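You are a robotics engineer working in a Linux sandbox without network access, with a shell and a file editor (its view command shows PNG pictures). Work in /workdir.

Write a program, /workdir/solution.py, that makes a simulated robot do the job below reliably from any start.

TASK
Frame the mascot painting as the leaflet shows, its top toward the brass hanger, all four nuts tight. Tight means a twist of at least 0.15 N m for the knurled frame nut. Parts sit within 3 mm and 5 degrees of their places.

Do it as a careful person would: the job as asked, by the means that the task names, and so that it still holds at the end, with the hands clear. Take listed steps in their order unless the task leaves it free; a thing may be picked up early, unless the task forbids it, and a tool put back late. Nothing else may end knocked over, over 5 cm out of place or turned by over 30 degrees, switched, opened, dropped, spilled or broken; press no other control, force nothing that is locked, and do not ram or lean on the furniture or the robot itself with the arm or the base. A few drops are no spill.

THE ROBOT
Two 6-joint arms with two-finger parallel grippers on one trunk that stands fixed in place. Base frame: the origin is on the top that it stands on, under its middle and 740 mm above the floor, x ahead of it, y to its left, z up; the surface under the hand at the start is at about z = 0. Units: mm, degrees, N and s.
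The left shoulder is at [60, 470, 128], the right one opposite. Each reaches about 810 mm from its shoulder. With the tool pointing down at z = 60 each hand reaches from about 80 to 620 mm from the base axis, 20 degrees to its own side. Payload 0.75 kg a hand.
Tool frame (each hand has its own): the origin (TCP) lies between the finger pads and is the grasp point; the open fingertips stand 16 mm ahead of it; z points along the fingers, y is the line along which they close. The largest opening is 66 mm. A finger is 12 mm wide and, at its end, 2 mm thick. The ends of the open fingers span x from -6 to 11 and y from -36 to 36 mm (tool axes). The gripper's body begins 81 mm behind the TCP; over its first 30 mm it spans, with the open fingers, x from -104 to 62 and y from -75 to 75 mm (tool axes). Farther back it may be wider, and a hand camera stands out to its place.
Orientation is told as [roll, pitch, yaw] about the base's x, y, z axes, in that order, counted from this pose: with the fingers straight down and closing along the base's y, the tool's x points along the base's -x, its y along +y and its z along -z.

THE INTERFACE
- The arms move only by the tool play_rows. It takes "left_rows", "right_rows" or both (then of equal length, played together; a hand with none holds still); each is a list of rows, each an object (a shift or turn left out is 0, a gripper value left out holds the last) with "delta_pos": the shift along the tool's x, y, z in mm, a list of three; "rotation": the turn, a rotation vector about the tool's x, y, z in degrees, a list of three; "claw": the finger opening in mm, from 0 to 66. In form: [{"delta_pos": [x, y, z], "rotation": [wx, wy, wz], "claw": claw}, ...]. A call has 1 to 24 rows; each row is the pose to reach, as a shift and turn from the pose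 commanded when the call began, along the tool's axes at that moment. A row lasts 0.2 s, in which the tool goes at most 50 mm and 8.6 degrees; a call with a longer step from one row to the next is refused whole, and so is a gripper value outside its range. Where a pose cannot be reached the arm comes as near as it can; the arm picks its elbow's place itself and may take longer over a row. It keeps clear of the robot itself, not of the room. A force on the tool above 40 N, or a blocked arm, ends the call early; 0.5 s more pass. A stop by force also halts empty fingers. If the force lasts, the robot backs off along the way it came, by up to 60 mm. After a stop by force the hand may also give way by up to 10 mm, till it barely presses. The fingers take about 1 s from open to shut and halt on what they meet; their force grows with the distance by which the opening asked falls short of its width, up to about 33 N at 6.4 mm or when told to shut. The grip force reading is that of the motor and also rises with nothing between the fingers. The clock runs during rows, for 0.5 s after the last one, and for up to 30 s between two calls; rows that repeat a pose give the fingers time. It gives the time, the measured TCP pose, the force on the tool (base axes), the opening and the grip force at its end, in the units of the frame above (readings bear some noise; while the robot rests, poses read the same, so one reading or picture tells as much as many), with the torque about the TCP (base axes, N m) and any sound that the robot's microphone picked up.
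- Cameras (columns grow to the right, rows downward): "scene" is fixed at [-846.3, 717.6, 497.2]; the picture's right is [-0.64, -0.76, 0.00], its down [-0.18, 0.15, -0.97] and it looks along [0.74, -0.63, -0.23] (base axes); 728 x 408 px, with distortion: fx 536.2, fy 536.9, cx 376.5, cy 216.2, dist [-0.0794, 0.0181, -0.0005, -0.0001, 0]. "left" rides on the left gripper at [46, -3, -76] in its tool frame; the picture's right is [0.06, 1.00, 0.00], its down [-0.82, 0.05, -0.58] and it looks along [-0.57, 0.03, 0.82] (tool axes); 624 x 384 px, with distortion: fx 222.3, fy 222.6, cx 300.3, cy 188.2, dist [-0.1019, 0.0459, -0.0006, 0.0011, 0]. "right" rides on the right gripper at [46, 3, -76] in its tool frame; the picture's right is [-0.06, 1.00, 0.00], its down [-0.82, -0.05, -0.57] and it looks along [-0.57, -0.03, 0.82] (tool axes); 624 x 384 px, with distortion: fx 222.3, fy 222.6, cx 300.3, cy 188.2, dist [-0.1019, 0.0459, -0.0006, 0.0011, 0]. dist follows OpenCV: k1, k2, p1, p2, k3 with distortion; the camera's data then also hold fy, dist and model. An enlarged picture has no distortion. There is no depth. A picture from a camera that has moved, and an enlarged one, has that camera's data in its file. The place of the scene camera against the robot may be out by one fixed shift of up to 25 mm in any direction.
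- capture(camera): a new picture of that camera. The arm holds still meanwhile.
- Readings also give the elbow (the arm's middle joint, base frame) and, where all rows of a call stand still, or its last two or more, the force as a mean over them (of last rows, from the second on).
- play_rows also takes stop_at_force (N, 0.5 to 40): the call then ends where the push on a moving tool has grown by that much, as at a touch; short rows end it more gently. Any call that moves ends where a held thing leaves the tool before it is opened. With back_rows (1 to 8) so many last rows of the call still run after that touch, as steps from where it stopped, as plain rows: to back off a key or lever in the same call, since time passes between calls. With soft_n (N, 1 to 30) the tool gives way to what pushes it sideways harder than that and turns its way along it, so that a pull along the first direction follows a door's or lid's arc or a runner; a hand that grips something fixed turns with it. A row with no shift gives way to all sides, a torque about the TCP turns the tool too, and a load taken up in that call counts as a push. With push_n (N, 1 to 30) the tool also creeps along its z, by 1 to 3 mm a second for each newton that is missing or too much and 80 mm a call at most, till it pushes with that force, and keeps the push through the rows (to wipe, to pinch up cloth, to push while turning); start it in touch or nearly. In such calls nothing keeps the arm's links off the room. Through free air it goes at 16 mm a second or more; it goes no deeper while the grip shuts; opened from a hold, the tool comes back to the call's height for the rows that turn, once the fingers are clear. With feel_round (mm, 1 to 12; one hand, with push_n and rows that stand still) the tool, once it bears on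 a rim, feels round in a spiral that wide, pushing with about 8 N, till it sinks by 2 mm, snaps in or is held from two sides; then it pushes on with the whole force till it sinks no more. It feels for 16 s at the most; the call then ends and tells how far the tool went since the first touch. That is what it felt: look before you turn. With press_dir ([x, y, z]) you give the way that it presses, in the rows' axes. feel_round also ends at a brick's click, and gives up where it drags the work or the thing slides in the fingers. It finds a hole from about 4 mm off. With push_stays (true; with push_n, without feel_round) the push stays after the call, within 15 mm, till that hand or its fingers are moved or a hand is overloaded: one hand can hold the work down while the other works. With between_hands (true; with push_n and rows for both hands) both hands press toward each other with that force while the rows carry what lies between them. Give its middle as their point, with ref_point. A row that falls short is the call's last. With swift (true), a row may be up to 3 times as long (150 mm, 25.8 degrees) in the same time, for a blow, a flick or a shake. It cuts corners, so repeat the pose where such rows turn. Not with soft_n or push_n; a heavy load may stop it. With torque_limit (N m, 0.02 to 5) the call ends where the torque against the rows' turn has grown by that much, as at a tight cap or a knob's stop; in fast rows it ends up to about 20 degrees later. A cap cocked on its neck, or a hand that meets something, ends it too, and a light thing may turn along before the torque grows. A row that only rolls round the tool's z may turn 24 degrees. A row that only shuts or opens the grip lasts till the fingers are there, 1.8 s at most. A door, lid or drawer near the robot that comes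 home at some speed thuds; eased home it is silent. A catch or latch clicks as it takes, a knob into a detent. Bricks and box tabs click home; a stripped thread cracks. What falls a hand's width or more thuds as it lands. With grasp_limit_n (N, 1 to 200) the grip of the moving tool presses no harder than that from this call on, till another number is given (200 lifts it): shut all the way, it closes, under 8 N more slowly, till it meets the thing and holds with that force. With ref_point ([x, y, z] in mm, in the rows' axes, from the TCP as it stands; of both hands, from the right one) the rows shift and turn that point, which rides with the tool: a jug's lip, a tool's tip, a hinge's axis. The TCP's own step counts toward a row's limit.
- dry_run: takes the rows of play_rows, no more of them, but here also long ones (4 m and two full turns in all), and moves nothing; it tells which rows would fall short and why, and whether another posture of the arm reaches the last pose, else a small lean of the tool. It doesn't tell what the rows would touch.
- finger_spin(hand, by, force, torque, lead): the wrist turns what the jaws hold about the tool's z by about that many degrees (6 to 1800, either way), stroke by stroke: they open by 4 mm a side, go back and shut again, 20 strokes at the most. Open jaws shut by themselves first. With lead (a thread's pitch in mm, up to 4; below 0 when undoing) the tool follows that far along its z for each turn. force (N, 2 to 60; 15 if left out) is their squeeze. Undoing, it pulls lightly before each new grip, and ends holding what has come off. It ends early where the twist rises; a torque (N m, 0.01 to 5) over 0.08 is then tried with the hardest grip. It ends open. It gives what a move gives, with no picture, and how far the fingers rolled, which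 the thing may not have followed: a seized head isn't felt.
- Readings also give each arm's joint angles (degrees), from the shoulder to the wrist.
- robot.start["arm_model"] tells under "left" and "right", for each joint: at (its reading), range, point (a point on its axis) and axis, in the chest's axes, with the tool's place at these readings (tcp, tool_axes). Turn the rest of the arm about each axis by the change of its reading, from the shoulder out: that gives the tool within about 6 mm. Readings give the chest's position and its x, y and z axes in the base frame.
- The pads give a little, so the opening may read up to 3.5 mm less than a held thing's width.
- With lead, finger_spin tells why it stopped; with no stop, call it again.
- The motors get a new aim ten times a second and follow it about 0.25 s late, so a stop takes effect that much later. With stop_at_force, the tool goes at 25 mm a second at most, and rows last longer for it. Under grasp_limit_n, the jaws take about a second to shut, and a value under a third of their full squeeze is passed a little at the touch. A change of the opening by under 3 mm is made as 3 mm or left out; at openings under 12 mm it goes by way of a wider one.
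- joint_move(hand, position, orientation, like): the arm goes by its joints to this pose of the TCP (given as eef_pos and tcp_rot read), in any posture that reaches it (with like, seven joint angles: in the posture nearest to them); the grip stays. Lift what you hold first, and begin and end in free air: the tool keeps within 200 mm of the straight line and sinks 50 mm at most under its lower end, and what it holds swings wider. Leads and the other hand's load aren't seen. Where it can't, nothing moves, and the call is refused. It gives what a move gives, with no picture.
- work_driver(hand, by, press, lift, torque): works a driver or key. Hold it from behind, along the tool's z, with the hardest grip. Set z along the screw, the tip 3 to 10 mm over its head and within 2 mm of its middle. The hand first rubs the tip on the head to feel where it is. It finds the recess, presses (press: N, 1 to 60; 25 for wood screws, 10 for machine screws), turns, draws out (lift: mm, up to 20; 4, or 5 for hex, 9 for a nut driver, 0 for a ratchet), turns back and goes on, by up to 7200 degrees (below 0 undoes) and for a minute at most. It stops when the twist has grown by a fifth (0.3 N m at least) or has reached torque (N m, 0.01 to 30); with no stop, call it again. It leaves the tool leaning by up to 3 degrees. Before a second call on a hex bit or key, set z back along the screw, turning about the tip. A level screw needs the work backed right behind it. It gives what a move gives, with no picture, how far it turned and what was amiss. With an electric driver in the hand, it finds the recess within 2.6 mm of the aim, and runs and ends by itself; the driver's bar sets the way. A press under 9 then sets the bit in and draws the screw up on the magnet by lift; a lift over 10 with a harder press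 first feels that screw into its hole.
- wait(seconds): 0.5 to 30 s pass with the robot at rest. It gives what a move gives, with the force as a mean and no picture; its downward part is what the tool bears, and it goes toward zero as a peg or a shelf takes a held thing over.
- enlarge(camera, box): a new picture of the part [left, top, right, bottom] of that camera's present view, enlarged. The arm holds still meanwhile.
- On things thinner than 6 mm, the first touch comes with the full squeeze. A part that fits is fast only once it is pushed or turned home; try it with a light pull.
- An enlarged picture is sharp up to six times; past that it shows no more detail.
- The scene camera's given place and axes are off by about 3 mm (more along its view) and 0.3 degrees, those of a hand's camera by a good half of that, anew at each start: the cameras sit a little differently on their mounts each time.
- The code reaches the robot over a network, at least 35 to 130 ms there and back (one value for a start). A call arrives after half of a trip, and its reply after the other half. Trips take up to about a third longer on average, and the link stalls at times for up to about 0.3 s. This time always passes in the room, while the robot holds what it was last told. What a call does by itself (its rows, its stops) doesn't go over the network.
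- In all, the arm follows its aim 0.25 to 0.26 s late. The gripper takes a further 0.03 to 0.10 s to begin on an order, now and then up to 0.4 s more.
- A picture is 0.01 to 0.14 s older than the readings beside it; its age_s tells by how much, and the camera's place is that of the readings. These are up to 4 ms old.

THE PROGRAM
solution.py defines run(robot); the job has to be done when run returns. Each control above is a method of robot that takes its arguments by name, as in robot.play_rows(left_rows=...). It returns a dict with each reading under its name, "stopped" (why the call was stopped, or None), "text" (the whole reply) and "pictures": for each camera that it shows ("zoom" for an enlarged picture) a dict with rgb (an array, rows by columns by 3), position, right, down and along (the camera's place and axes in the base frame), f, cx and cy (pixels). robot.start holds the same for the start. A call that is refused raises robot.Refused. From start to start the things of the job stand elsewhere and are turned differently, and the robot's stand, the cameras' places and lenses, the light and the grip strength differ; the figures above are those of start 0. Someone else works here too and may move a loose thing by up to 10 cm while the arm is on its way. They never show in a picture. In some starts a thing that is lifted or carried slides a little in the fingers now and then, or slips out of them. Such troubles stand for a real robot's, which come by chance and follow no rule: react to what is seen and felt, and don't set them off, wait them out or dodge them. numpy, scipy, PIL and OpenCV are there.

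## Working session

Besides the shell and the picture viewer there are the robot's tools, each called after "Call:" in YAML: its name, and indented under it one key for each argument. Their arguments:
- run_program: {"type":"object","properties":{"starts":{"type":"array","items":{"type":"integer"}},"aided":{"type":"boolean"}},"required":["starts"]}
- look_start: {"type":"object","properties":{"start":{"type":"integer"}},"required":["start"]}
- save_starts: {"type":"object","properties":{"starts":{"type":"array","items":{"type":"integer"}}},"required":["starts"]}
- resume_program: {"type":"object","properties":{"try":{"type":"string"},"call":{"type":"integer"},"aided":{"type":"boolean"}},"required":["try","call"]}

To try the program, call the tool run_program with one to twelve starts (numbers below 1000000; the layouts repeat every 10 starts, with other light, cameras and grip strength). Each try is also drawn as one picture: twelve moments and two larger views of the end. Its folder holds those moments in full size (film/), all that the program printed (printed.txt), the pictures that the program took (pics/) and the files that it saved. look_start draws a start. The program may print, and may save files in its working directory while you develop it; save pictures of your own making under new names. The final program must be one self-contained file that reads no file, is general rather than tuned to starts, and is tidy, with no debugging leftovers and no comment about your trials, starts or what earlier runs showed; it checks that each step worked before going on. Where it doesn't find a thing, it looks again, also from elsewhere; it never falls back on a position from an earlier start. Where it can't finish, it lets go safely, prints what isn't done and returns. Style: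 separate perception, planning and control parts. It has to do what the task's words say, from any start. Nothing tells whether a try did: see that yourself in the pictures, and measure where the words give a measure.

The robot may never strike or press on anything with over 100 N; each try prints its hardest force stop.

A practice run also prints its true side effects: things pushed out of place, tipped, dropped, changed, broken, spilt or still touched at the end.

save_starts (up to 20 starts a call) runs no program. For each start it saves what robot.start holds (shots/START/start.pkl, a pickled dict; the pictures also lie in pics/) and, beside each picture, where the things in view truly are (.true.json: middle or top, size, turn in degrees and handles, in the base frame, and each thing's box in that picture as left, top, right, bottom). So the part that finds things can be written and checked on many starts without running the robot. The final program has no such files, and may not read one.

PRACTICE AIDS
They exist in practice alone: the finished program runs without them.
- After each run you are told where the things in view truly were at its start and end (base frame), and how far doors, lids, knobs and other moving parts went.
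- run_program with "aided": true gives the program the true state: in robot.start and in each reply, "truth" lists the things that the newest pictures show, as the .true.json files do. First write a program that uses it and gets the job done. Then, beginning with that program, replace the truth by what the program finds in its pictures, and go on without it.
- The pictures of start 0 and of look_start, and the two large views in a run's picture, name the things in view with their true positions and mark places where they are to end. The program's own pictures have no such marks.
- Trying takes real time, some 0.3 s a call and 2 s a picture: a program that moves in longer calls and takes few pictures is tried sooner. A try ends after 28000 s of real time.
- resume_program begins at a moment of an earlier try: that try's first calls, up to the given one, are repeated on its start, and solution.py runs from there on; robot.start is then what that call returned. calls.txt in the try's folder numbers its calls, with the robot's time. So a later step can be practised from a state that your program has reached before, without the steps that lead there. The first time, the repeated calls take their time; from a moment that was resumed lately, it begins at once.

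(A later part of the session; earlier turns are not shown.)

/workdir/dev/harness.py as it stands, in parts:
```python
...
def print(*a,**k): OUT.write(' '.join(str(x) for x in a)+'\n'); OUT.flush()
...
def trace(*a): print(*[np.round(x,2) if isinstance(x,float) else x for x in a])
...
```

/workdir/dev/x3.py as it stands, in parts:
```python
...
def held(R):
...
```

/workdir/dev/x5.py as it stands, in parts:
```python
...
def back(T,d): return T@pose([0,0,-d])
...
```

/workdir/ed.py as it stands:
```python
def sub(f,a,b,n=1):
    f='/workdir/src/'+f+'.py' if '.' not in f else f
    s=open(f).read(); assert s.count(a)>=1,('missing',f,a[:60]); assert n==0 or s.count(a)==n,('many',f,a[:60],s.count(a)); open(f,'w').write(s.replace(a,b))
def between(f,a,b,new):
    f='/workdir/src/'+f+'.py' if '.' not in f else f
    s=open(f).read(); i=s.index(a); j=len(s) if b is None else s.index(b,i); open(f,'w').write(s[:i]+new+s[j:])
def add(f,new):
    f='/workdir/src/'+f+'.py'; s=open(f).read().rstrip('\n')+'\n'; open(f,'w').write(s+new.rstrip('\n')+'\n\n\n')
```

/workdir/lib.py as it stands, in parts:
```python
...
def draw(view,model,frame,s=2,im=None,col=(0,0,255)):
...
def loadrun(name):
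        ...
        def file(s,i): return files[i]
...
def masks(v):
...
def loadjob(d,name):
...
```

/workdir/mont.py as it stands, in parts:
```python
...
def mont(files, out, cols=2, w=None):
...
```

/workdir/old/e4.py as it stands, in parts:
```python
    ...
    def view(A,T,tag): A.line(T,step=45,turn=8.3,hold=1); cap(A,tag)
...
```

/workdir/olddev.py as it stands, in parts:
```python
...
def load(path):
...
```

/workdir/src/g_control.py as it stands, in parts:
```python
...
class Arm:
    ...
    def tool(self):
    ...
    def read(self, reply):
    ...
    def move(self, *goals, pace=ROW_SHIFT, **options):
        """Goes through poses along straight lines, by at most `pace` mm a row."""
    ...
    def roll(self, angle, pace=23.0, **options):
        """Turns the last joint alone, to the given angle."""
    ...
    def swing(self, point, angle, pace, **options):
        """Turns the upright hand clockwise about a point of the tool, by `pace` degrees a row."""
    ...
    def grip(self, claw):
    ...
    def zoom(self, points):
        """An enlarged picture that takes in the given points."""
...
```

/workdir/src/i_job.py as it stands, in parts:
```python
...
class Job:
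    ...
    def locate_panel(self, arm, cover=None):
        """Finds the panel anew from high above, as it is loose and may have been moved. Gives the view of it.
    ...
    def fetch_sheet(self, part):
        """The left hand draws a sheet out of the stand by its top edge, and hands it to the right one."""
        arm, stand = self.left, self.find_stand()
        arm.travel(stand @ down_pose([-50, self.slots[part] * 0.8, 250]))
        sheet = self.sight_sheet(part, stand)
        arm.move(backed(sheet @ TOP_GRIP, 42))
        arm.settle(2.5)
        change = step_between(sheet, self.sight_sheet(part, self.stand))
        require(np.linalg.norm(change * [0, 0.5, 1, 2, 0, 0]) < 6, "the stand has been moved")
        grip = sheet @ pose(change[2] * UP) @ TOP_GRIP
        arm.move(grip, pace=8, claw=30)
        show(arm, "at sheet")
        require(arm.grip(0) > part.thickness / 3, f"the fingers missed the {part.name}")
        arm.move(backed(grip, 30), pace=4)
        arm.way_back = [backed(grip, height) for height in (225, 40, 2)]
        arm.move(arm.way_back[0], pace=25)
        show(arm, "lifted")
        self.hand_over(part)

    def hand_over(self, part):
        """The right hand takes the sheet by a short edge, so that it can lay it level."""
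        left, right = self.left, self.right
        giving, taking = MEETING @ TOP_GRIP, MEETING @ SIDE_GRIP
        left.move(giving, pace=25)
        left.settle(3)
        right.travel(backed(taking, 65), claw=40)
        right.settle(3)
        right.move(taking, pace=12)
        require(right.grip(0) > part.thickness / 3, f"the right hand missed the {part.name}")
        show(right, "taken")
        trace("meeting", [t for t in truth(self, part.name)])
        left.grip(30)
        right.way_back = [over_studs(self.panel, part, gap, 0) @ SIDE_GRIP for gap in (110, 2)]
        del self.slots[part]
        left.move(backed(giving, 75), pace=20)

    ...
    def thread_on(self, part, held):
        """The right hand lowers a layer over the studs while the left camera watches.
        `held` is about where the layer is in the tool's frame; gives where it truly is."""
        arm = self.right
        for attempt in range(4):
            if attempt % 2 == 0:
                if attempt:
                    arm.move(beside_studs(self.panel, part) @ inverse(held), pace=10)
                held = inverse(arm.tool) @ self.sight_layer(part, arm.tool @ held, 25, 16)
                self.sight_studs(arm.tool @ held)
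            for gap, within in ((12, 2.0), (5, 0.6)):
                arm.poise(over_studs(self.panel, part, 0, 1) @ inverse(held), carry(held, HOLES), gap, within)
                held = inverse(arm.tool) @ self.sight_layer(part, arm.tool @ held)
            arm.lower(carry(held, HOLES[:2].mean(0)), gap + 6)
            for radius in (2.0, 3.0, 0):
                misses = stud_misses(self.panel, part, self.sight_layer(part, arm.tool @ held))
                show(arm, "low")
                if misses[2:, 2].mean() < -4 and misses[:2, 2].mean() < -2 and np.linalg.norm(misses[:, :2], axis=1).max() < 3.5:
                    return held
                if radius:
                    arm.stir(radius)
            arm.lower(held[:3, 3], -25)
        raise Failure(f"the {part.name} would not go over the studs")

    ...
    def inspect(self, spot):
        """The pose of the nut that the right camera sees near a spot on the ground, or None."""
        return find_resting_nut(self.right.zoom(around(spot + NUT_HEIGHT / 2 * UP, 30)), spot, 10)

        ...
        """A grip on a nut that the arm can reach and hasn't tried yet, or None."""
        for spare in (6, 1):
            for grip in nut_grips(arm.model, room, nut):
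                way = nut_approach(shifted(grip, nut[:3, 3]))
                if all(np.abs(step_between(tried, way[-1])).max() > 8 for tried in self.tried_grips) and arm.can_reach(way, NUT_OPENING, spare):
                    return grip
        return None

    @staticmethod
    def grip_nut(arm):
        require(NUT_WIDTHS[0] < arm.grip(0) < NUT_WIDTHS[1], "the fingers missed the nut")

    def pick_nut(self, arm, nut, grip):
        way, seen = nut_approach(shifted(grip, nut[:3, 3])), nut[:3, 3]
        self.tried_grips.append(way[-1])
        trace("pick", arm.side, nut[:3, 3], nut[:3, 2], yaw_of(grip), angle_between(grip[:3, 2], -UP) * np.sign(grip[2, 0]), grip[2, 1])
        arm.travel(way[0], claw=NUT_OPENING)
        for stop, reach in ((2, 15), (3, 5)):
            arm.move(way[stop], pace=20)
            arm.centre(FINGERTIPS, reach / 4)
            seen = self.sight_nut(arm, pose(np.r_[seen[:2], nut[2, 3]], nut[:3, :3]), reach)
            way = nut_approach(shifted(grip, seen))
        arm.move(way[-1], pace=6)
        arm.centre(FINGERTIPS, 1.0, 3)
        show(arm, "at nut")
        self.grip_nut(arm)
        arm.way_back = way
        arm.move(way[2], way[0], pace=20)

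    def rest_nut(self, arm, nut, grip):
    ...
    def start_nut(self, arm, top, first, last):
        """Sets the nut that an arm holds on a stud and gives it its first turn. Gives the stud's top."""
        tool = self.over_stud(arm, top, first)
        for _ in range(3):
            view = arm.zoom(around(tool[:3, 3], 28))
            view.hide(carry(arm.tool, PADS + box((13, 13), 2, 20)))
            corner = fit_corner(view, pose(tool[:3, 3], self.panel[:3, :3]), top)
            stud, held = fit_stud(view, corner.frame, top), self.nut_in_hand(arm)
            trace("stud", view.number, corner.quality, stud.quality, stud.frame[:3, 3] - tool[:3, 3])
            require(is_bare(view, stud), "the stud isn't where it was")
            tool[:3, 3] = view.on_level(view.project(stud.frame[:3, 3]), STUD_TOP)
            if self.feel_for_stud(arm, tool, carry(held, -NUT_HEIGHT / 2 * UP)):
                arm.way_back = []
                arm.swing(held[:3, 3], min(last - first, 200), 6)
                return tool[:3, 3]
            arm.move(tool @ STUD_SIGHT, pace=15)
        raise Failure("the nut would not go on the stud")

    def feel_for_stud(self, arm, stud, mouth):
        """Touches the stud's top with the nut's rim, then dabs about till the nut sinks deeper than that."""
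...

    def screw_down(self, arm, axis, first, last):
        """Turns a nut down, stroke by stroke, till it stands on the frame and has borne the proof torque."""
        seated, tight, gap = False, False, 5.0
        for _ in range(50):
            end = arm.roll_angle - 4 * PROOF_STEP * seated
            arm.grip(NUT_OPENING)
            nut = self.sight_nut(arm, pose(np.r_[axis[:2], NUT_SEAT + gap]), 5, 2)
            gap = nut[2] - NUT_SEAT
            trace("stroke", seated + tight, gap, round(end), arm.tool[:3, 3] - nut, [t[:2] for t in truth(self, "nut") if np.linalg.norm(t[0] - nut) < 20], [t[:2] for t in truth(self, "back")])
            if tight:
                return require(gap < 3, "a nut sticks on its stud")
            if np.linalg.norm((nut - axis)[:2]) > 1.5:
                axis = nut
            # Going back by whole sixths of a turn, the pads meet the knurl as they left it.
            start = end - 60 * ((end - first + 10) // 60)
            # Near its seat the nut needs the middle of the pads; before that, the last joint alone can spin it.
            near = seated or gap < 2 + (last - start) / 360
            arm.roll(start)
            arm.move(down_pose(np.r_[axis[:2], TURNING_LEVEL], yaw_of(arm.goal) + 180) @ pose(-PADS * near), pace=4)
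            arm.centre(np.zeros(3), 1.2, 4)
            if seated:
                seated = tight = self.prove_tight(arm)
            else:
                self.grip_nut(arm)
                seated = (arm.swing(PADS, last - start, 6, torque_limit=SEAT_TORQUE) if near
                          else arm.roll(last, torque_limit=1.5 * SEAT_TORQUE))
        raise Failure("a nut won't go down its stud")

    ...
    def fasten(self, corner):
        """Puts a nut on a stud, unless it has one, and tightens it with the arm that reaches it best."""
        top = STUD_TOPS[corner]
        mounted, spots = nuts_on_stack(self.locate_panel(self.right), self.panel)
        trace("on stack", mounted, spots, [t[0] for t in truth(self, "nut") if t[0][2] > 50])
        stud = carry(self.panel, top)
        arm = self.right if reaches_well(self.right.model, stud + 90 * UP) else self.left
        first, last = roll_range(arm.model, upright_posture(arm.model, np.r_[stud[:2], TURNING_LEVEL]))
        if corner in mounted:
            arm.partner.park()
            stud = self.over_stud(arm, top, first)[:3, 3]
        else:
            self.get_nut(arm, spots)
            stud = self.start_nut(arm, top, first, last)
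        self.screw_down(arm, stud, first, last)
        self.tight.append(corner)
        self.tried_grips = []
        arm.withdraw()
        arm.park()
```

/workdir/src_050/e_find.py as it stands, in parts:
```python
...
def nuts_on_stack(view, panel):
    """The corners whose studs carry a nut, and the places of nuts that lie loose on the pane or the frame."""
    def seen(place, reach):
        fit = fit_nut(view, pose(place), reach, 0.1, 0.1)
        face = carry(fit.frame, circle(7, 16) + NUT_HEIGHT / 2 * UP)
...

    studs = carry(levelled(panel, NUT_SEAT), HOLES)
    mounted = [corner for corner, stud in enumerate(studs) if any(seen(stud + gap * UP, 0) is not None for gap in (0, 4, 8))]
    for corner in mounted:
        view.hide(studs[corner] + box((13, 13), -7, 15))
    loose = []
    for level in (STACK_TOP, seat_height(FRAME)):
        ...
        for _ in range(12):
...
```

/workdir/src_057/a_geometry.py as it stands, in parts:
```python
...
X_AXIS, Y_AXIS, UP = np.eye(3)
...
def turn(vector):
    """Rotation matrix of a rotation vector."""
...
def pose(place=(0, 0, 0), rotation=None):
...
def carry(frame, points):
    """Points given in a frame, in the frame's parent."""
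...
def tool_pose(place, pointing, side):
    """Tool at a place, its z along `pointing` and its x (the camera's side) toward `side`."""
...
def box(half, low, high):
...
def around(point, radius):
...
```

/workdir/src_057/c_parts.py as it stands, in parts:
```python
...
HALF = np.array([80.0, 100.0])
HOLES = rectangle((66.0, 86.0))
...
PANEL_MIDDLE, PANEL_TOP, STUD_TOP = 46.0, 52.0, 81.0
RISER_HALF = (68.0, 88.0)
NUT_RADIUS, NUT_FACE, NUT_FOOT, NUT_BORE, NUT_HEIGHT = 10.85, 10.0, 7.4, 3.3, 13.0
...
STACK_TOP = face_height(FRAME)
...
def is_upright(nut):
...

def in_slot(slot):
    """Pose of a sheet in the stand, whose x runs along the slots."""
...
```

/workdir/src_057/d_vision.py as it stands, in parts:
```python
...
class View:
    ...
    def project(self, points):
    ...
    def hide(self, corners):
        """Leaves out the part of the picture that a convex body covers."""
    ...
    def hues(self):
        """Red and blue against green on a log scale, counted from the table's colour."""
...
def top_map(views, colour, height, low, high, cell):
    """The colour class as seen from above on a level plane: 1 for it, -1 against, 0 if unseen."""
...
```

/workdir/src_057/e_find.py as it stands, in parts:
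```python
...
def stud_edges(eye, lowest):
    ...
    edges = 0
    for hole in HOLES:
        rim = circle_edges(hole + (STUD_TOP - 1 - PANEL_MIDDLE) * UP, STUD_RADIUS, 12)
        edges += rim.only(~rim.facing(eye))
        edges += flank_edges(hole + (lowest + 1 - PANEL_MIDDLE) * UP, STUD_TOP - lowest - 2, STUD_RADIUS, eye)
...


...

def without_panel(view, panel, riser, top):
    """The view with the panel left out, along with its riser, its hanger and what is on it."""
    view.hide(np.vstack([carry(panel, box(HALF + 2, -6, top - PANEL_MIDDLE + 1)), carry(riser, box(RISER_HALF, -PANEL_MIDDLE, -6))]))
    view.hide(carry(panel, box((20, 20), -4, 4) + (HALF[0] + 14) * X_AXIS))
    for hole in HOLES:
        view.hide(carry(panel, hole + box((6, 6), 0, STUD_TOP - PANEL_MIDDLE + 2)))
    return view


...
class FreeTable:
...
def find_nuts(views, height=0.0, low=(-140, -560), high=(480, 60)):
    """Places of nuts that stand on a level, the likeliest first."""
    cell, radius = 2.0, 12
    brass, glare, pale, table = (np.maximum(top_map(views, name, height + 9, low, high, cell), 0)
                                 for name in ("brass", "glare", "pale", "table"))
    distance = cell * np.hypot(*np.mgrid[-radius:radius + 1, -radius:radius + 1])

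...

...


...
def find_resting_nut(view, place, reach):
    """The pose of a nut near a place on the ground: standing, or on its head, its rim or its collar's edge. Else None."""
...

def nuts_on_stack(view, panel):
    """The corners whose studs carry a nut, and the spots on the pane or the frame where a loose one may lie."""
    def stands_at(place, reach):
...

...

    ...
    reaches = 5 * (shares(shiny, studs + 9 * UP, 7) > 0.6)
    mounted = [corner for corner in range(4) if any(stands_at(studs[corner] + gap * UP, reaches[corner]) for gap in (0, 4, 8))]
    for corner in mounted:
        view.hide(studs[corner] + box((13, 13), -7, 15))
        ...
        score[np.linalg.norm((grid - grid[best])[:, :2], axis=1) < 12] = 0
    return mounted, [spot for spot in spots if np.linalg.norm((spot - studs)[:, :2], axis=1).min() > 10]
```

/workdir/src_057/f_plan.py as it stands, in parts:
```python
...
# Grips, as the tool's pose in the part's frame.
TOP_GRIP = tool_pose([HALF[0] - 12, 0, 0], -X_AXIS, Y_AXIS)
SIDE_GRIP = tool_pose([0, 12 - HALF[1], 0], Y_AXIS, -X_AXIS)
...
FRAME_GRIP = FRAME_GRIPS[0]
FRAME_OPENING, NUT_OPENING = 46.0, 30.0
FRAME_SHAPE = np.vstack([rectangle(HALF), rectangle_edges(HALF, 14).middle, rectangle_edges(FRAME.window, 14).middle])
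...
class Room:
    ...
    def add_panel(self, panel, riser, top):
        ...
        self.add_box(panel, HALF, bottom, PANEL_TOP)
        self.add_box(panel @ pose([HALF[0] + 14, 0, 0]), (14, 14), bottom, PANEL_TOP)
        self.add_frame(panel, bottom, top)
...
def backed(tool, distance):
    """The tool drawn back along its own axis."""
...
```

View /workdir/t.png

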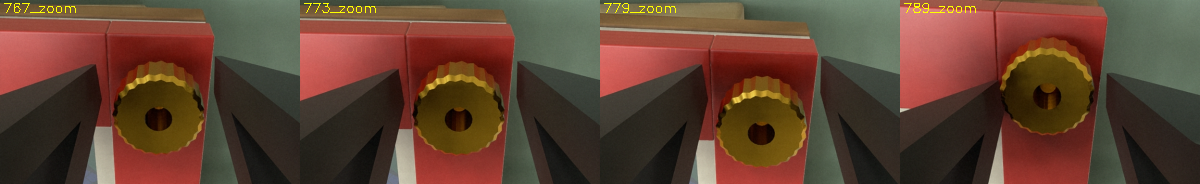

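```bash
cd /workdir && cat > e1.py <<'E'
from ed import *
sub('f_plan','FRAME_OPENING, NUT_OPENING = 46.0, 30.0','FRAME_OPENING, NUT_OPENING, TURNING_OPENING = 46.0, 30.0, 42.0')
sub('i_job','''            arm.grip(NUT_OPENING)
            nut = self.sight_nut''','''            arm.grip(TURNING_OPENING)
            nut = self.sight_nut''')
sub('i_job','''            if self.feel_for_stud(arm, tool, carry(held, -NUT_HEIGHT / 2 * UP)):
                arm.way_back = []
                arm.swing(held[:3, 3], min(last - first, 200), 6)
                return tool[:3, 3]
''','''            if self.feel_for_stud(arm, tool, carry(held, -NUT_HEIGHT / 2 * UP)) and self.catch_thread(arm, held, first, last):
                return tool[:3, 3]
''')
sub('i_job','''    def screw_down(self''','''    @staticmethod
    def catch_thread(arm, held, first, last):
        """Gives a nut its first turn. If it rides up instead of going down, lifts it off and turns back."""
        height, way_back, arm.way_back = arm.tool[2, 3], arm.way_back, []
        arm.swing(held[:3, 3], min(last - first, 200), 6)
        trace("first turn", arm.tool[2, 3] - height)
        if arm.tool[2, 3] < height + 1.2:
            return True
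        arm.way_back = way_back
        arm.move(backed(arm.goal, 20), pace=6)
        arm.roll(first)
        return False

    def screw_down(self''')
sub('e_find','''def without_panel(view''','''def without_hanger(view, panel, margin=3):
    view.hide(carry(panel, box((HANGER_HALF + margin,) * 2, -4, 4) + (HALF[0] + HANGER_HALF) * X_AXIS))
    return view


def without_panel(view''')
sub('e_find','''    view.hide(carry(panel, box((20, 20), -4, 4) + (HALF[0] + 14) * X_AXIS))
    for hole in HOLES:
        view.hide(carry(panel, hole + box((6, 6), 0, STUD_TOP - PANEL_MIDDLE + 2)))
    return view''','''    for hole in HOLES:
        view.hide(carry(panel, hole + box((6, 6), 0, STUD_TOP - PANEL_MIDDLE + 2)))
    return without_hanger(view, panel, 6)''')
sub('c_parts','RISER_HALF = (68.0, 88.0)','RISER_HALF, HANGER_HALF = (68.0, 88.0), 14.0')
sub('f_plan','pose([HALF[0] + 14, 0, 0]), (14, 14),','pose([HALF[0] + HANGER_HALF, 0, 0]), (HANGER_HALF,) * 2,')
sub('i_job','''        return find_resting_nut(self.right.zoom(around(spot + NUT_HEIGHT / 2 * UP, 30)), spot, 10)''',
'''        view = without_hanger(self.right.zoom(around(spot + NUT_HEIGHT / 2 * UP, 30)), self.panel)
        nut = find_resting_nut(view, spot, 10)
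        return None if nut is None or is_on_stud(nut, self.panel) else nut''')
sub('i_job','"""The pose of the nut that the right camera sees near','"""The pose of the loose nut that the right camera sees near')
sub('c_parts','''def in_slot(''','''def is_on_stud(nut, panel):
    return is_upright(nut) and np.linalg.norm((carry(panel, HOLES) - nut[:3, 3])[:, :2], axis=1).min() < 9


def in_slot(''')
sub('e_find','''def nuts_on_stack(view, panel):
    """The corners whose studs carry a nut, and the spots on the pane or the frame where a loose one may lie."""''','''def nuts_on_stack(view, panel, tight):
    """The corners whose studs carry a nut, the tight ones among them, and the spots on the pane or the frame
    where a loose one may lie."""''')
sub('e_find','''    mounted = [corner for corner in range(4) if any(stands_at(studs[corner] + gap * UP, reaches[corner]) for gap in (0, 4, 8))]
''','''    mounted = [corner for corner, stud in enumerate(studs)
               if corner in tight or any(stands_at(stud + gap * UP, reaches[corner]) for gap in (0, 4, 8))]
    without_hanger(view, panel)
''')
sub('e_find','''    return mounted, [spot for spot in spots if np.linalg.norm((spot - studs)[:, :2], axis=1).min() > 10]''','''    return mounted, spots''')
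sub('i_job','nuts_on_stack(self.locate_panel(self.right), self.panel)','nuts_on_stack(self.locate_panel(self.right), self.panel, self.tight)')
E
python3 e1.py; cat > t1.py <<'E'
exec(open('lib.py').read())
st,log,V=loadrun('058_start134'); job=loadjob(V.dir,'tight3')
for i in range(155,160): print(i,V[i].side,V[i].tool[:3,3],V[i].size)
vs=[without_panel(V[i],job.panel,job.riser,STACK_TOP) for i in (157,158,159)]
print(find_nuts(vs))
ims=[]
for v in vs:
    p=v.project(np.array([76,-179,7.])).astype(int); p=np.clip(p,40,v.size-40)
    a=draw(v,None,None,1); m=masks(v)
    ims+= [cv2.resize(x[p[1]-40:p[1]+40,p[0]-40:p[0]+40],None,fx=2.5,fy=2.5,interpolation=0) for x in (a,m)]
    print(v.rgb[p[1]-3,p[0]], [h[p[1]-3,p[0]] for h in v.hues()])
cv2.imwrite('t.png',np.hstack(ims))
E
python3 t1.py
```

```text
155 right [163.32 -73.17 309.55] [664 424]
156 right [163.43 -73.18 309.56] [624 382]
157 right [ 267.48 -262.82  330.99] [664 424]
158 right [  10.47 -262.13  331.22] [664 424]
159 right [ 129.2  -260.05  328.09] [664 424]
[]
[128.64 140.87 121.86] [np.float64(0.023611783981323242), np.float64(0.033316612243652344)]
[166.79 127.03  43.26] [np.float64(0.37252306938171387), np.float64(-0.81587815284729)]
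[80.84 61.47 15.17] [np.float64(0.26863694190979004), np.float64(-0.4070463180541992)]
```

View /workdir/t.png

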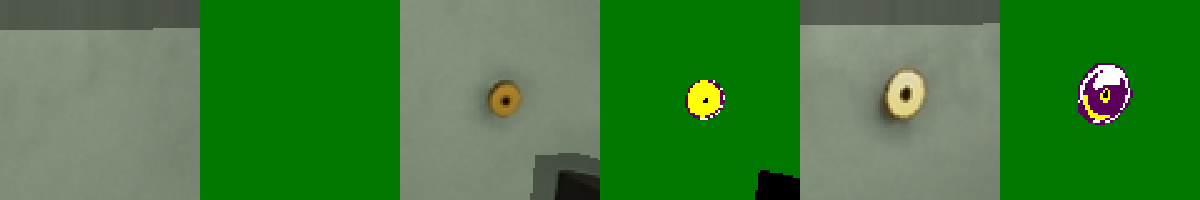

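```bash
cd /workdir && cat > e1.py <<'E'
from ed import *
sub('e_find','''    brass, glare, pale, table = (np.maximum(top_map(views, name, height + 9, low, high, cell), 0)
                                 for name in ("brass", "glare", "pale", "table"))
''','''    glare, pale, table = (np.maximum(top_map(views, name, height + 9, low, high, cell), 0) for name in ("glare", "pale", "table"))
    brass = np.max([top_map([view], "brass", height + 9, low, high, cell) for view in views], axis=0)
''')
E
python3 e1.py; python3 t1.py | sed -n 6p; python3 - <<'E'
import pickle,numpy as np
for d in ('050_start113','057_start123'):
    st,log,V=pickle.load(open('/workdir/runs/%s/log.pkl'%d,'rb'))
    i0=[i for i,(n,kw,r) in enumerate(log) if isinstance(r,dict) and r.get('stopped') and 'held thing' in r['stopped']][0]
    last=None; print(d)
    for i in range(i0-4,len(log)):
        n,kw,r=log[i]
        if not isinstance(r,dict): continue
        t=[{k:v for k,v in t.items() if k in('centre','yaw','tilt','foot_top_z')} for t in r.get('truth') or [] if 'acrylic' in t['name']]
        if t and t!=last: print(' ',i+1,n,t,[k for k,v in enumerate(V) if v['call']==i+1]); last=t
        if n=='play_rows' and 'left_rows' in kw and (i<=i0+1 or r['stopped'] or kw['left_rows'][0].get('claw')==0): print(' ',i+1,r['time_s'],r['left_eef_pos'],r['left_contact_force'],r['left_grip_width'],(r['stopped'] or '')[:60])
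E
```

```text
[array([  72. , -178. ,    6.5])]
050_start113
  188 capture [{'centre': [191.0, 306.0, 86.0], 'yaw': 25.0, 'tilt': 89, 'foot_top_z': [6.0, 166.0]}] [57]
  189 305.9 [204.6, 306.7, 151.6] [-0.4, -1.3, -1.2] 29.6 
  190 play_rows [{'centre': [192.0, 305.0, 86.0], 'yaw': 25.0, 'tilt': 90, 'foot_top_z': [6.0, 166.0]}] []
  190 307.1 [204.2, 306.3, 151.6] [-1.1, 0.0, -0.1] 2.5 
  191 play_rows [{'centre': [192.0, 305.0, 117.0], 'yaw': 25.0, 'tilt': 90, 'foot_top_z': [37.0, 198.0]}] []
  191 309.8 [204.7, 306.8, 183.0] [-1.1, 1.0, -1.9] 2.5 
  192 play_rows [{'centre': [298.0, 395.0, 18.0], 'yaw': 38.0, 'tilt': 10, 'foot_top_z': [0.0, 36.0]}] []
  192 311.8 [205.4, 304.0, 275.7] [0.4, -1.4, 1.7] 0.0 stopped in row 4 (left hand): the held thing left the tool; 
  204 327.2 [204.5, 305.8, 151.1] [-0.7, -1.0, -2.0] 0.0 
  216 344.3 [205.7, 306.6, 152.0] [1.5, -1.8, -0.9] 0.0 
  228 360.7 [205.3, 305.4, 150.8] [0.1, -1.4, -1.2] 0.0 
  240 377.3 [204.7, 307.3, 150.0] [0.5, -0.4, -1.8] 0.0 
057_start123
  188 capture [{'centre': [191.0, 306.0, 86.0], 'yaw': 25.0, 'tilt': 89, 'foot_top_z': [6.0, 166.0]}] [58]
  189 307.5 [202.8, 305.2, 151.3] [1.2, -1.4, -0.2] 30.0 
  190 play_rows [{'centre': [192.0, 305.0, 86.0], 'yaw': 25.0, 'tilt': 90, 'foot_top_z': [6.0, 166.0]}] []
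  190 308.7 [202.8, 305.2, 151.5] [-0.7, 1.1, 0.0] 2.3 
  191 play_rows [{'centre': [190.0, 304.0, 96.0], 'yaw': 25.0, 'tilt': 90, 'foot_top_z': [16.0, 176.0]}] []
  191 311.3 [202.8, 305.4, 183.5] [-1.8, 1.4, -0.7] 2.3 
  192 play_rows [{'centre': [126.0, 261.0, 101.0], 'yaw': 24.0, 'tilt': 99, 'foot_top_z': [0.0, 201.0]}] []
  192 313.5 [203.0, 302.7, 307.4] [0.6, -0.5, 1.2] 0.0 stopped in row 6 (left hand): the held thing left the tool; 
  203 play_rows [{'centre': [139.0, 284.0, 86.0], 'yaw': 25.0, 'tilt': 88, 'foot_top_z': [6.0, 166.0]}] []
  204 play_rows [{'centre': [140.0, 282.0, 86.0], 'yaw': 25.0, 'tilt': 90, 'foot_top_z': [6.0, 166.0]}] []
  204 328.9 [203.0, 306.7, 151.4] [0.3, -1.1, -0.2] 2.3 
  205 play_rows [{'centre': [140.0, 282.0, 118.0], 'yaw': 25.0, 'tilt': 90, 'foot_top_z': [38.0, 198.0]}] []
  206 play_rows [{'centre': [144.0, 284.0, 307.0], 'yaw': 25.0, 'tilt': 91, 'foot_top_z': [221.0, 394.0]}] []
  207 play_rows [{'centre': [208.0, 37.0, 263.0], 'yaw': -91.0, 'tilt': 91, 'foot_top_z': [135.0, 391.0]}] []
  208 play_rows [{'centre': [206.0, 38.0, 263.0], 'yaw': -91.0, 'tilt': 91, 'foot_top_z': [135.0, 391.0]}] []
  209 play_rows [{'centre': [203.0, 40.0, 266.0], 'yaw': -91.0, 'tilt': 90, 'foot_top_z': [138.0, 394.0]}] []
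  214 play_rows [{'centre': [203.0, 41.0, 266.0], 'yaw': -91.0, 'tilt': 90, 'foot_top_z': [138.0, 394.0]}] []
  215 play_rows [{'centre': [204.0, 39.0, 293.0], 'yaw': -91.0, 'tilt': 90, 'foot_top_z': [165.0, 421.0]}] []
  216 play_rows [{'centre': [142.0, 286.0, 309.0], 'yaw': 25.0, 'tilt': 90, 'foot_top_z': [223.0, 396.0]}] []
  217 play_rows [{'centre': [142.0, 283.0, 133.0], 'yaw': 25.0, 'tilt': 90, 'foot_top_z': [46.0, 220.0]}] []
  218 play_rows [{'centre': [139.0, 283.0, 87.0], 'yaw': 25.0, 'tilt': 90, 'foot_top_z': [5.0, 169.0]}] []
  219 play_rows [{'centre': [142.0, 281.0, 86.0], 'yaw': 25.0, 'tilt': 92, 'foot_top_z': [6.0, 166.0]}] []
  232 play_rows [{'centre': [141.0, 284.0, 86.0], 'yaw': 24.0, 'tilt': 90, 'foot_top_z': [6.0, 166.0]}] []
  232 393.1 [200.7, 306.2, 152.1] [0.4, -1.1, -0.2] 2.3 
  233 play_rows [{'centre': [141.0, 285.0, 117.0], 'yaw': 24.0, 'tilt': 90, 'foot_top_z': [37.0, 198.0]}] []
  234 play_rows [{'centre': [146.0, 286.0, 308.0], 'yaw': 24.0, 'tilt': 91, 'foot_top_z': [223.0, 393.0]}] []
  235 play_rows [{'centre': [203.0, 31.0, 259.0], 'yaw': -90.0, 'tilt': 90, 'foot_top_z': [131.0, 387.0]}] []
  236 play_rows [{'centre': [204.0, 31.0, 261.0], 'yaw': -90.0, 'tilt': 90, 'foot_top_z': [133.0, 389.0]}] []
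  238 play_rows [{'centre': [203.0, 31.0, 261.0], 'yaw': -91.0, 'tilt': 90, 'foot_top_z': [133.0, 389.0]}] []
  241 play_rows [{'centre': [201.0, 30.0, 286.0], 'yaw': -90.0, 'tilt': 89, 'foot_top_z': [158.0, 414.0]}] []
  242 play_rows [{'centre': [149.0, 288.0, 296.0], 'yaw': 24.0, 'tilt': 90, 'foot_top_z': [200.0, 392.0]}] []
  243 play_rows [{'centre': [148.0, 286.0, 120.0], 'yaw': 25.0, 'tilt': 90, 'foot_top_z': [24.0, 217.0]}] []
  244 play_rows [{'centre': [141.0, 276.0, 106.0], 'yaw': 24.0, 'tilt': 93, 'foot_top_z': [26.0, 186.0]}] []
  244 430.2 [206.1, 298.6, 178.3] [-0.6, 2.3, 4.7] 3.1 stopped in row 7 (left hand): the force on the tool passed i
  245 joint_move [{'centre': [143.0, 270.0, 106.0], 'yaw': 25.0, 'tilt': 87, 'foot_top_z': [26.0, 186.0]}] []
  246 play_rows [{'centre': [141.0, 281.0, 86.0], 'yaw': 14.0, 'tilt': 80, 'foot_top_z': [2.0, 169.0]}] []
  247 play_rows [{'centre': [128.0, 314.0, 51.0], 'yaw': 26.0, 'tilt': 27, 'foot_top_z': [11.0, 90.0]}] []
  250 play_rows [{'centre': [128.0, 314.0, 50.0], 'yaw': 26.0, 'tilt': 27, 'foot_top_z': [11.0, 90.0]}] []
  259 452.5 [200.9, 306.2, 152.7] [0.9, -1.7, -0.8] 0.0 
  271 468.9 [201.8, 307.2, 151.0] [1.5, -0.6, -0.6] 0.0 
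```

```bash
cd /workdir && cat > t2.py <<'E'
exec(open('lib.py').read())
st,log,V=loadrun('057_start123')
mont([V.file(i) for i in (57,58,60,61)],'t.png',2,624)
print([V.meta[i]['call'] for i in range(56,64)])
R=[]
for d in sorted(glob.glob('runs/05[078]_*')+glob.glob('runs/048_*')):
    st,log,_=pickle.load(open(d+'/log.pkl','rb'))
    k=0
    for i,(n,kw,r) in enumerate(log):
        if n=='play_rows' and 'left_rows' in kw and kw['left_rows'][0].get('claw')==0 and 1<r['left_grip_width']<4 and k<3:
            nm=('mascot','mount','acrylic')[k]; k+=1
            z=[[t['centre'][2]-log[j][2]['left_eef_pos'][2] for t in log[j][2]['truth'] if nm in t['name']][:1] for j in (i,i+1,i+2)]
            if all(z): R.append([int(d.split('start')[1]),k,z[1][0]-z[0][0],z[2][0]-z[0][0]])
R=np.array(R); print(len(R)); print(R[np.abs(R[:,2:]).max(1)>4])
E
python3 t2.py
```

```text
[183, 185, 188, 197, 199, 202, 225, 227]
141
[[ 110.     1.   -10.   -10.4]
 [ 111.     1.    -0.2   -7.5]
 [ 113.     3.    -0.4 -192.1]
 [ 128.     1.   -12.1  -12.2]
 [ 123.     3.   -22.  -140.9]
 [ 130.     2.   -10.1  -10.5]
 [ 130.     3.    -0.6   -4.2]
 [ 132.     2.   -10.5  -16. ]
 [ 133.     1.    -4.    -4.5]
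 [ 133.     2.     0.3   -4.3]
 [ 135.     3.   -11.7  -11.8]
 [ 144.     1.    -0.1   -5.1]]
```

View /workdir/t.png

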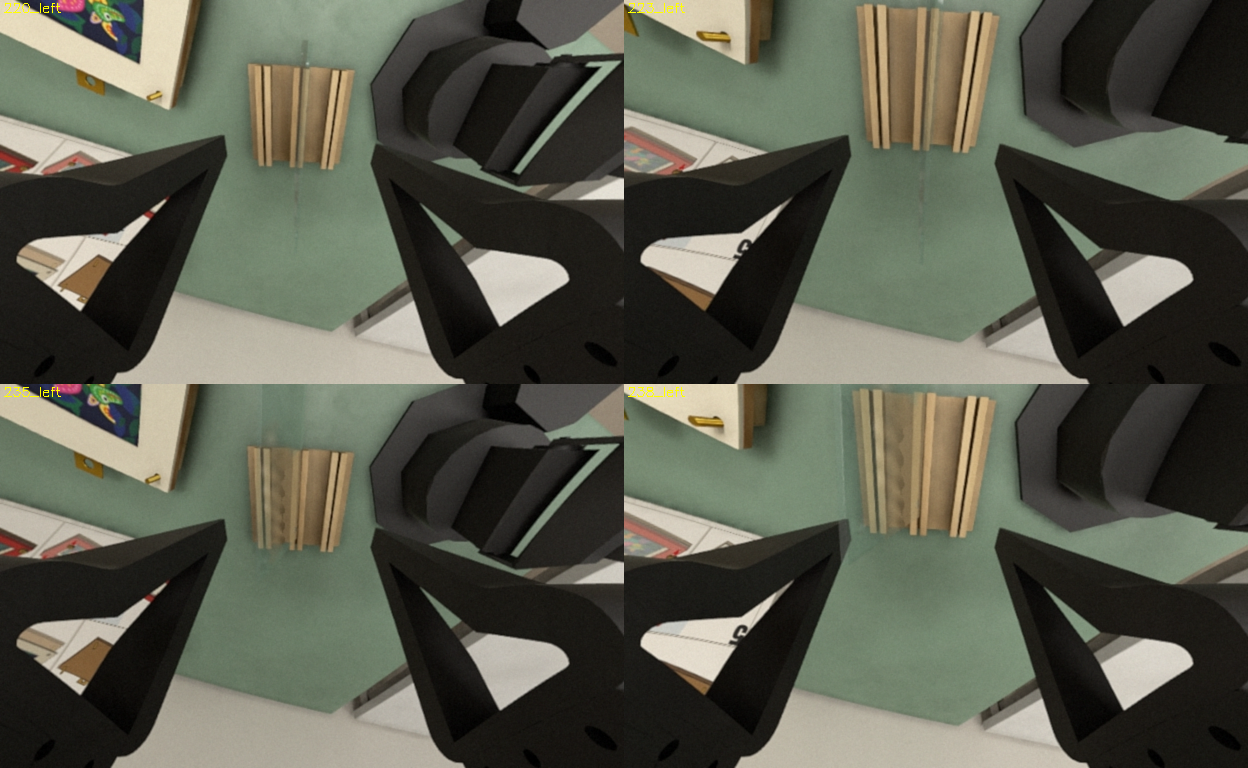

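```bash
cd /workdir && cat > e1.py <<'E'
from ed import *
sub('f_plan','TOP_GRIP = tool_pose([HALF[0] - 12, 0, 0]','TOP_GRIP = tool_pose([HALF[0] - 24, 0, 0]')
sub('i_job','backed(sheet @ TOP_GRIP, 42)','backed(sheet @ TOP_GRIP, 54)')
sub('i_job','backed(giving, 75)','backed(giving, 87)')
sub('i_job','arm.tool @ held, 25, 16)','arm.tool @ held, 30, 16)')
E
python3 e1.py; python3 build.py && python3 lint.py; python3 build.py xa; cp -r src src_059
```

```text
2270 lines
undefined set()
long lines [(1774, 144), (2061, 144)]
2377 lines
```

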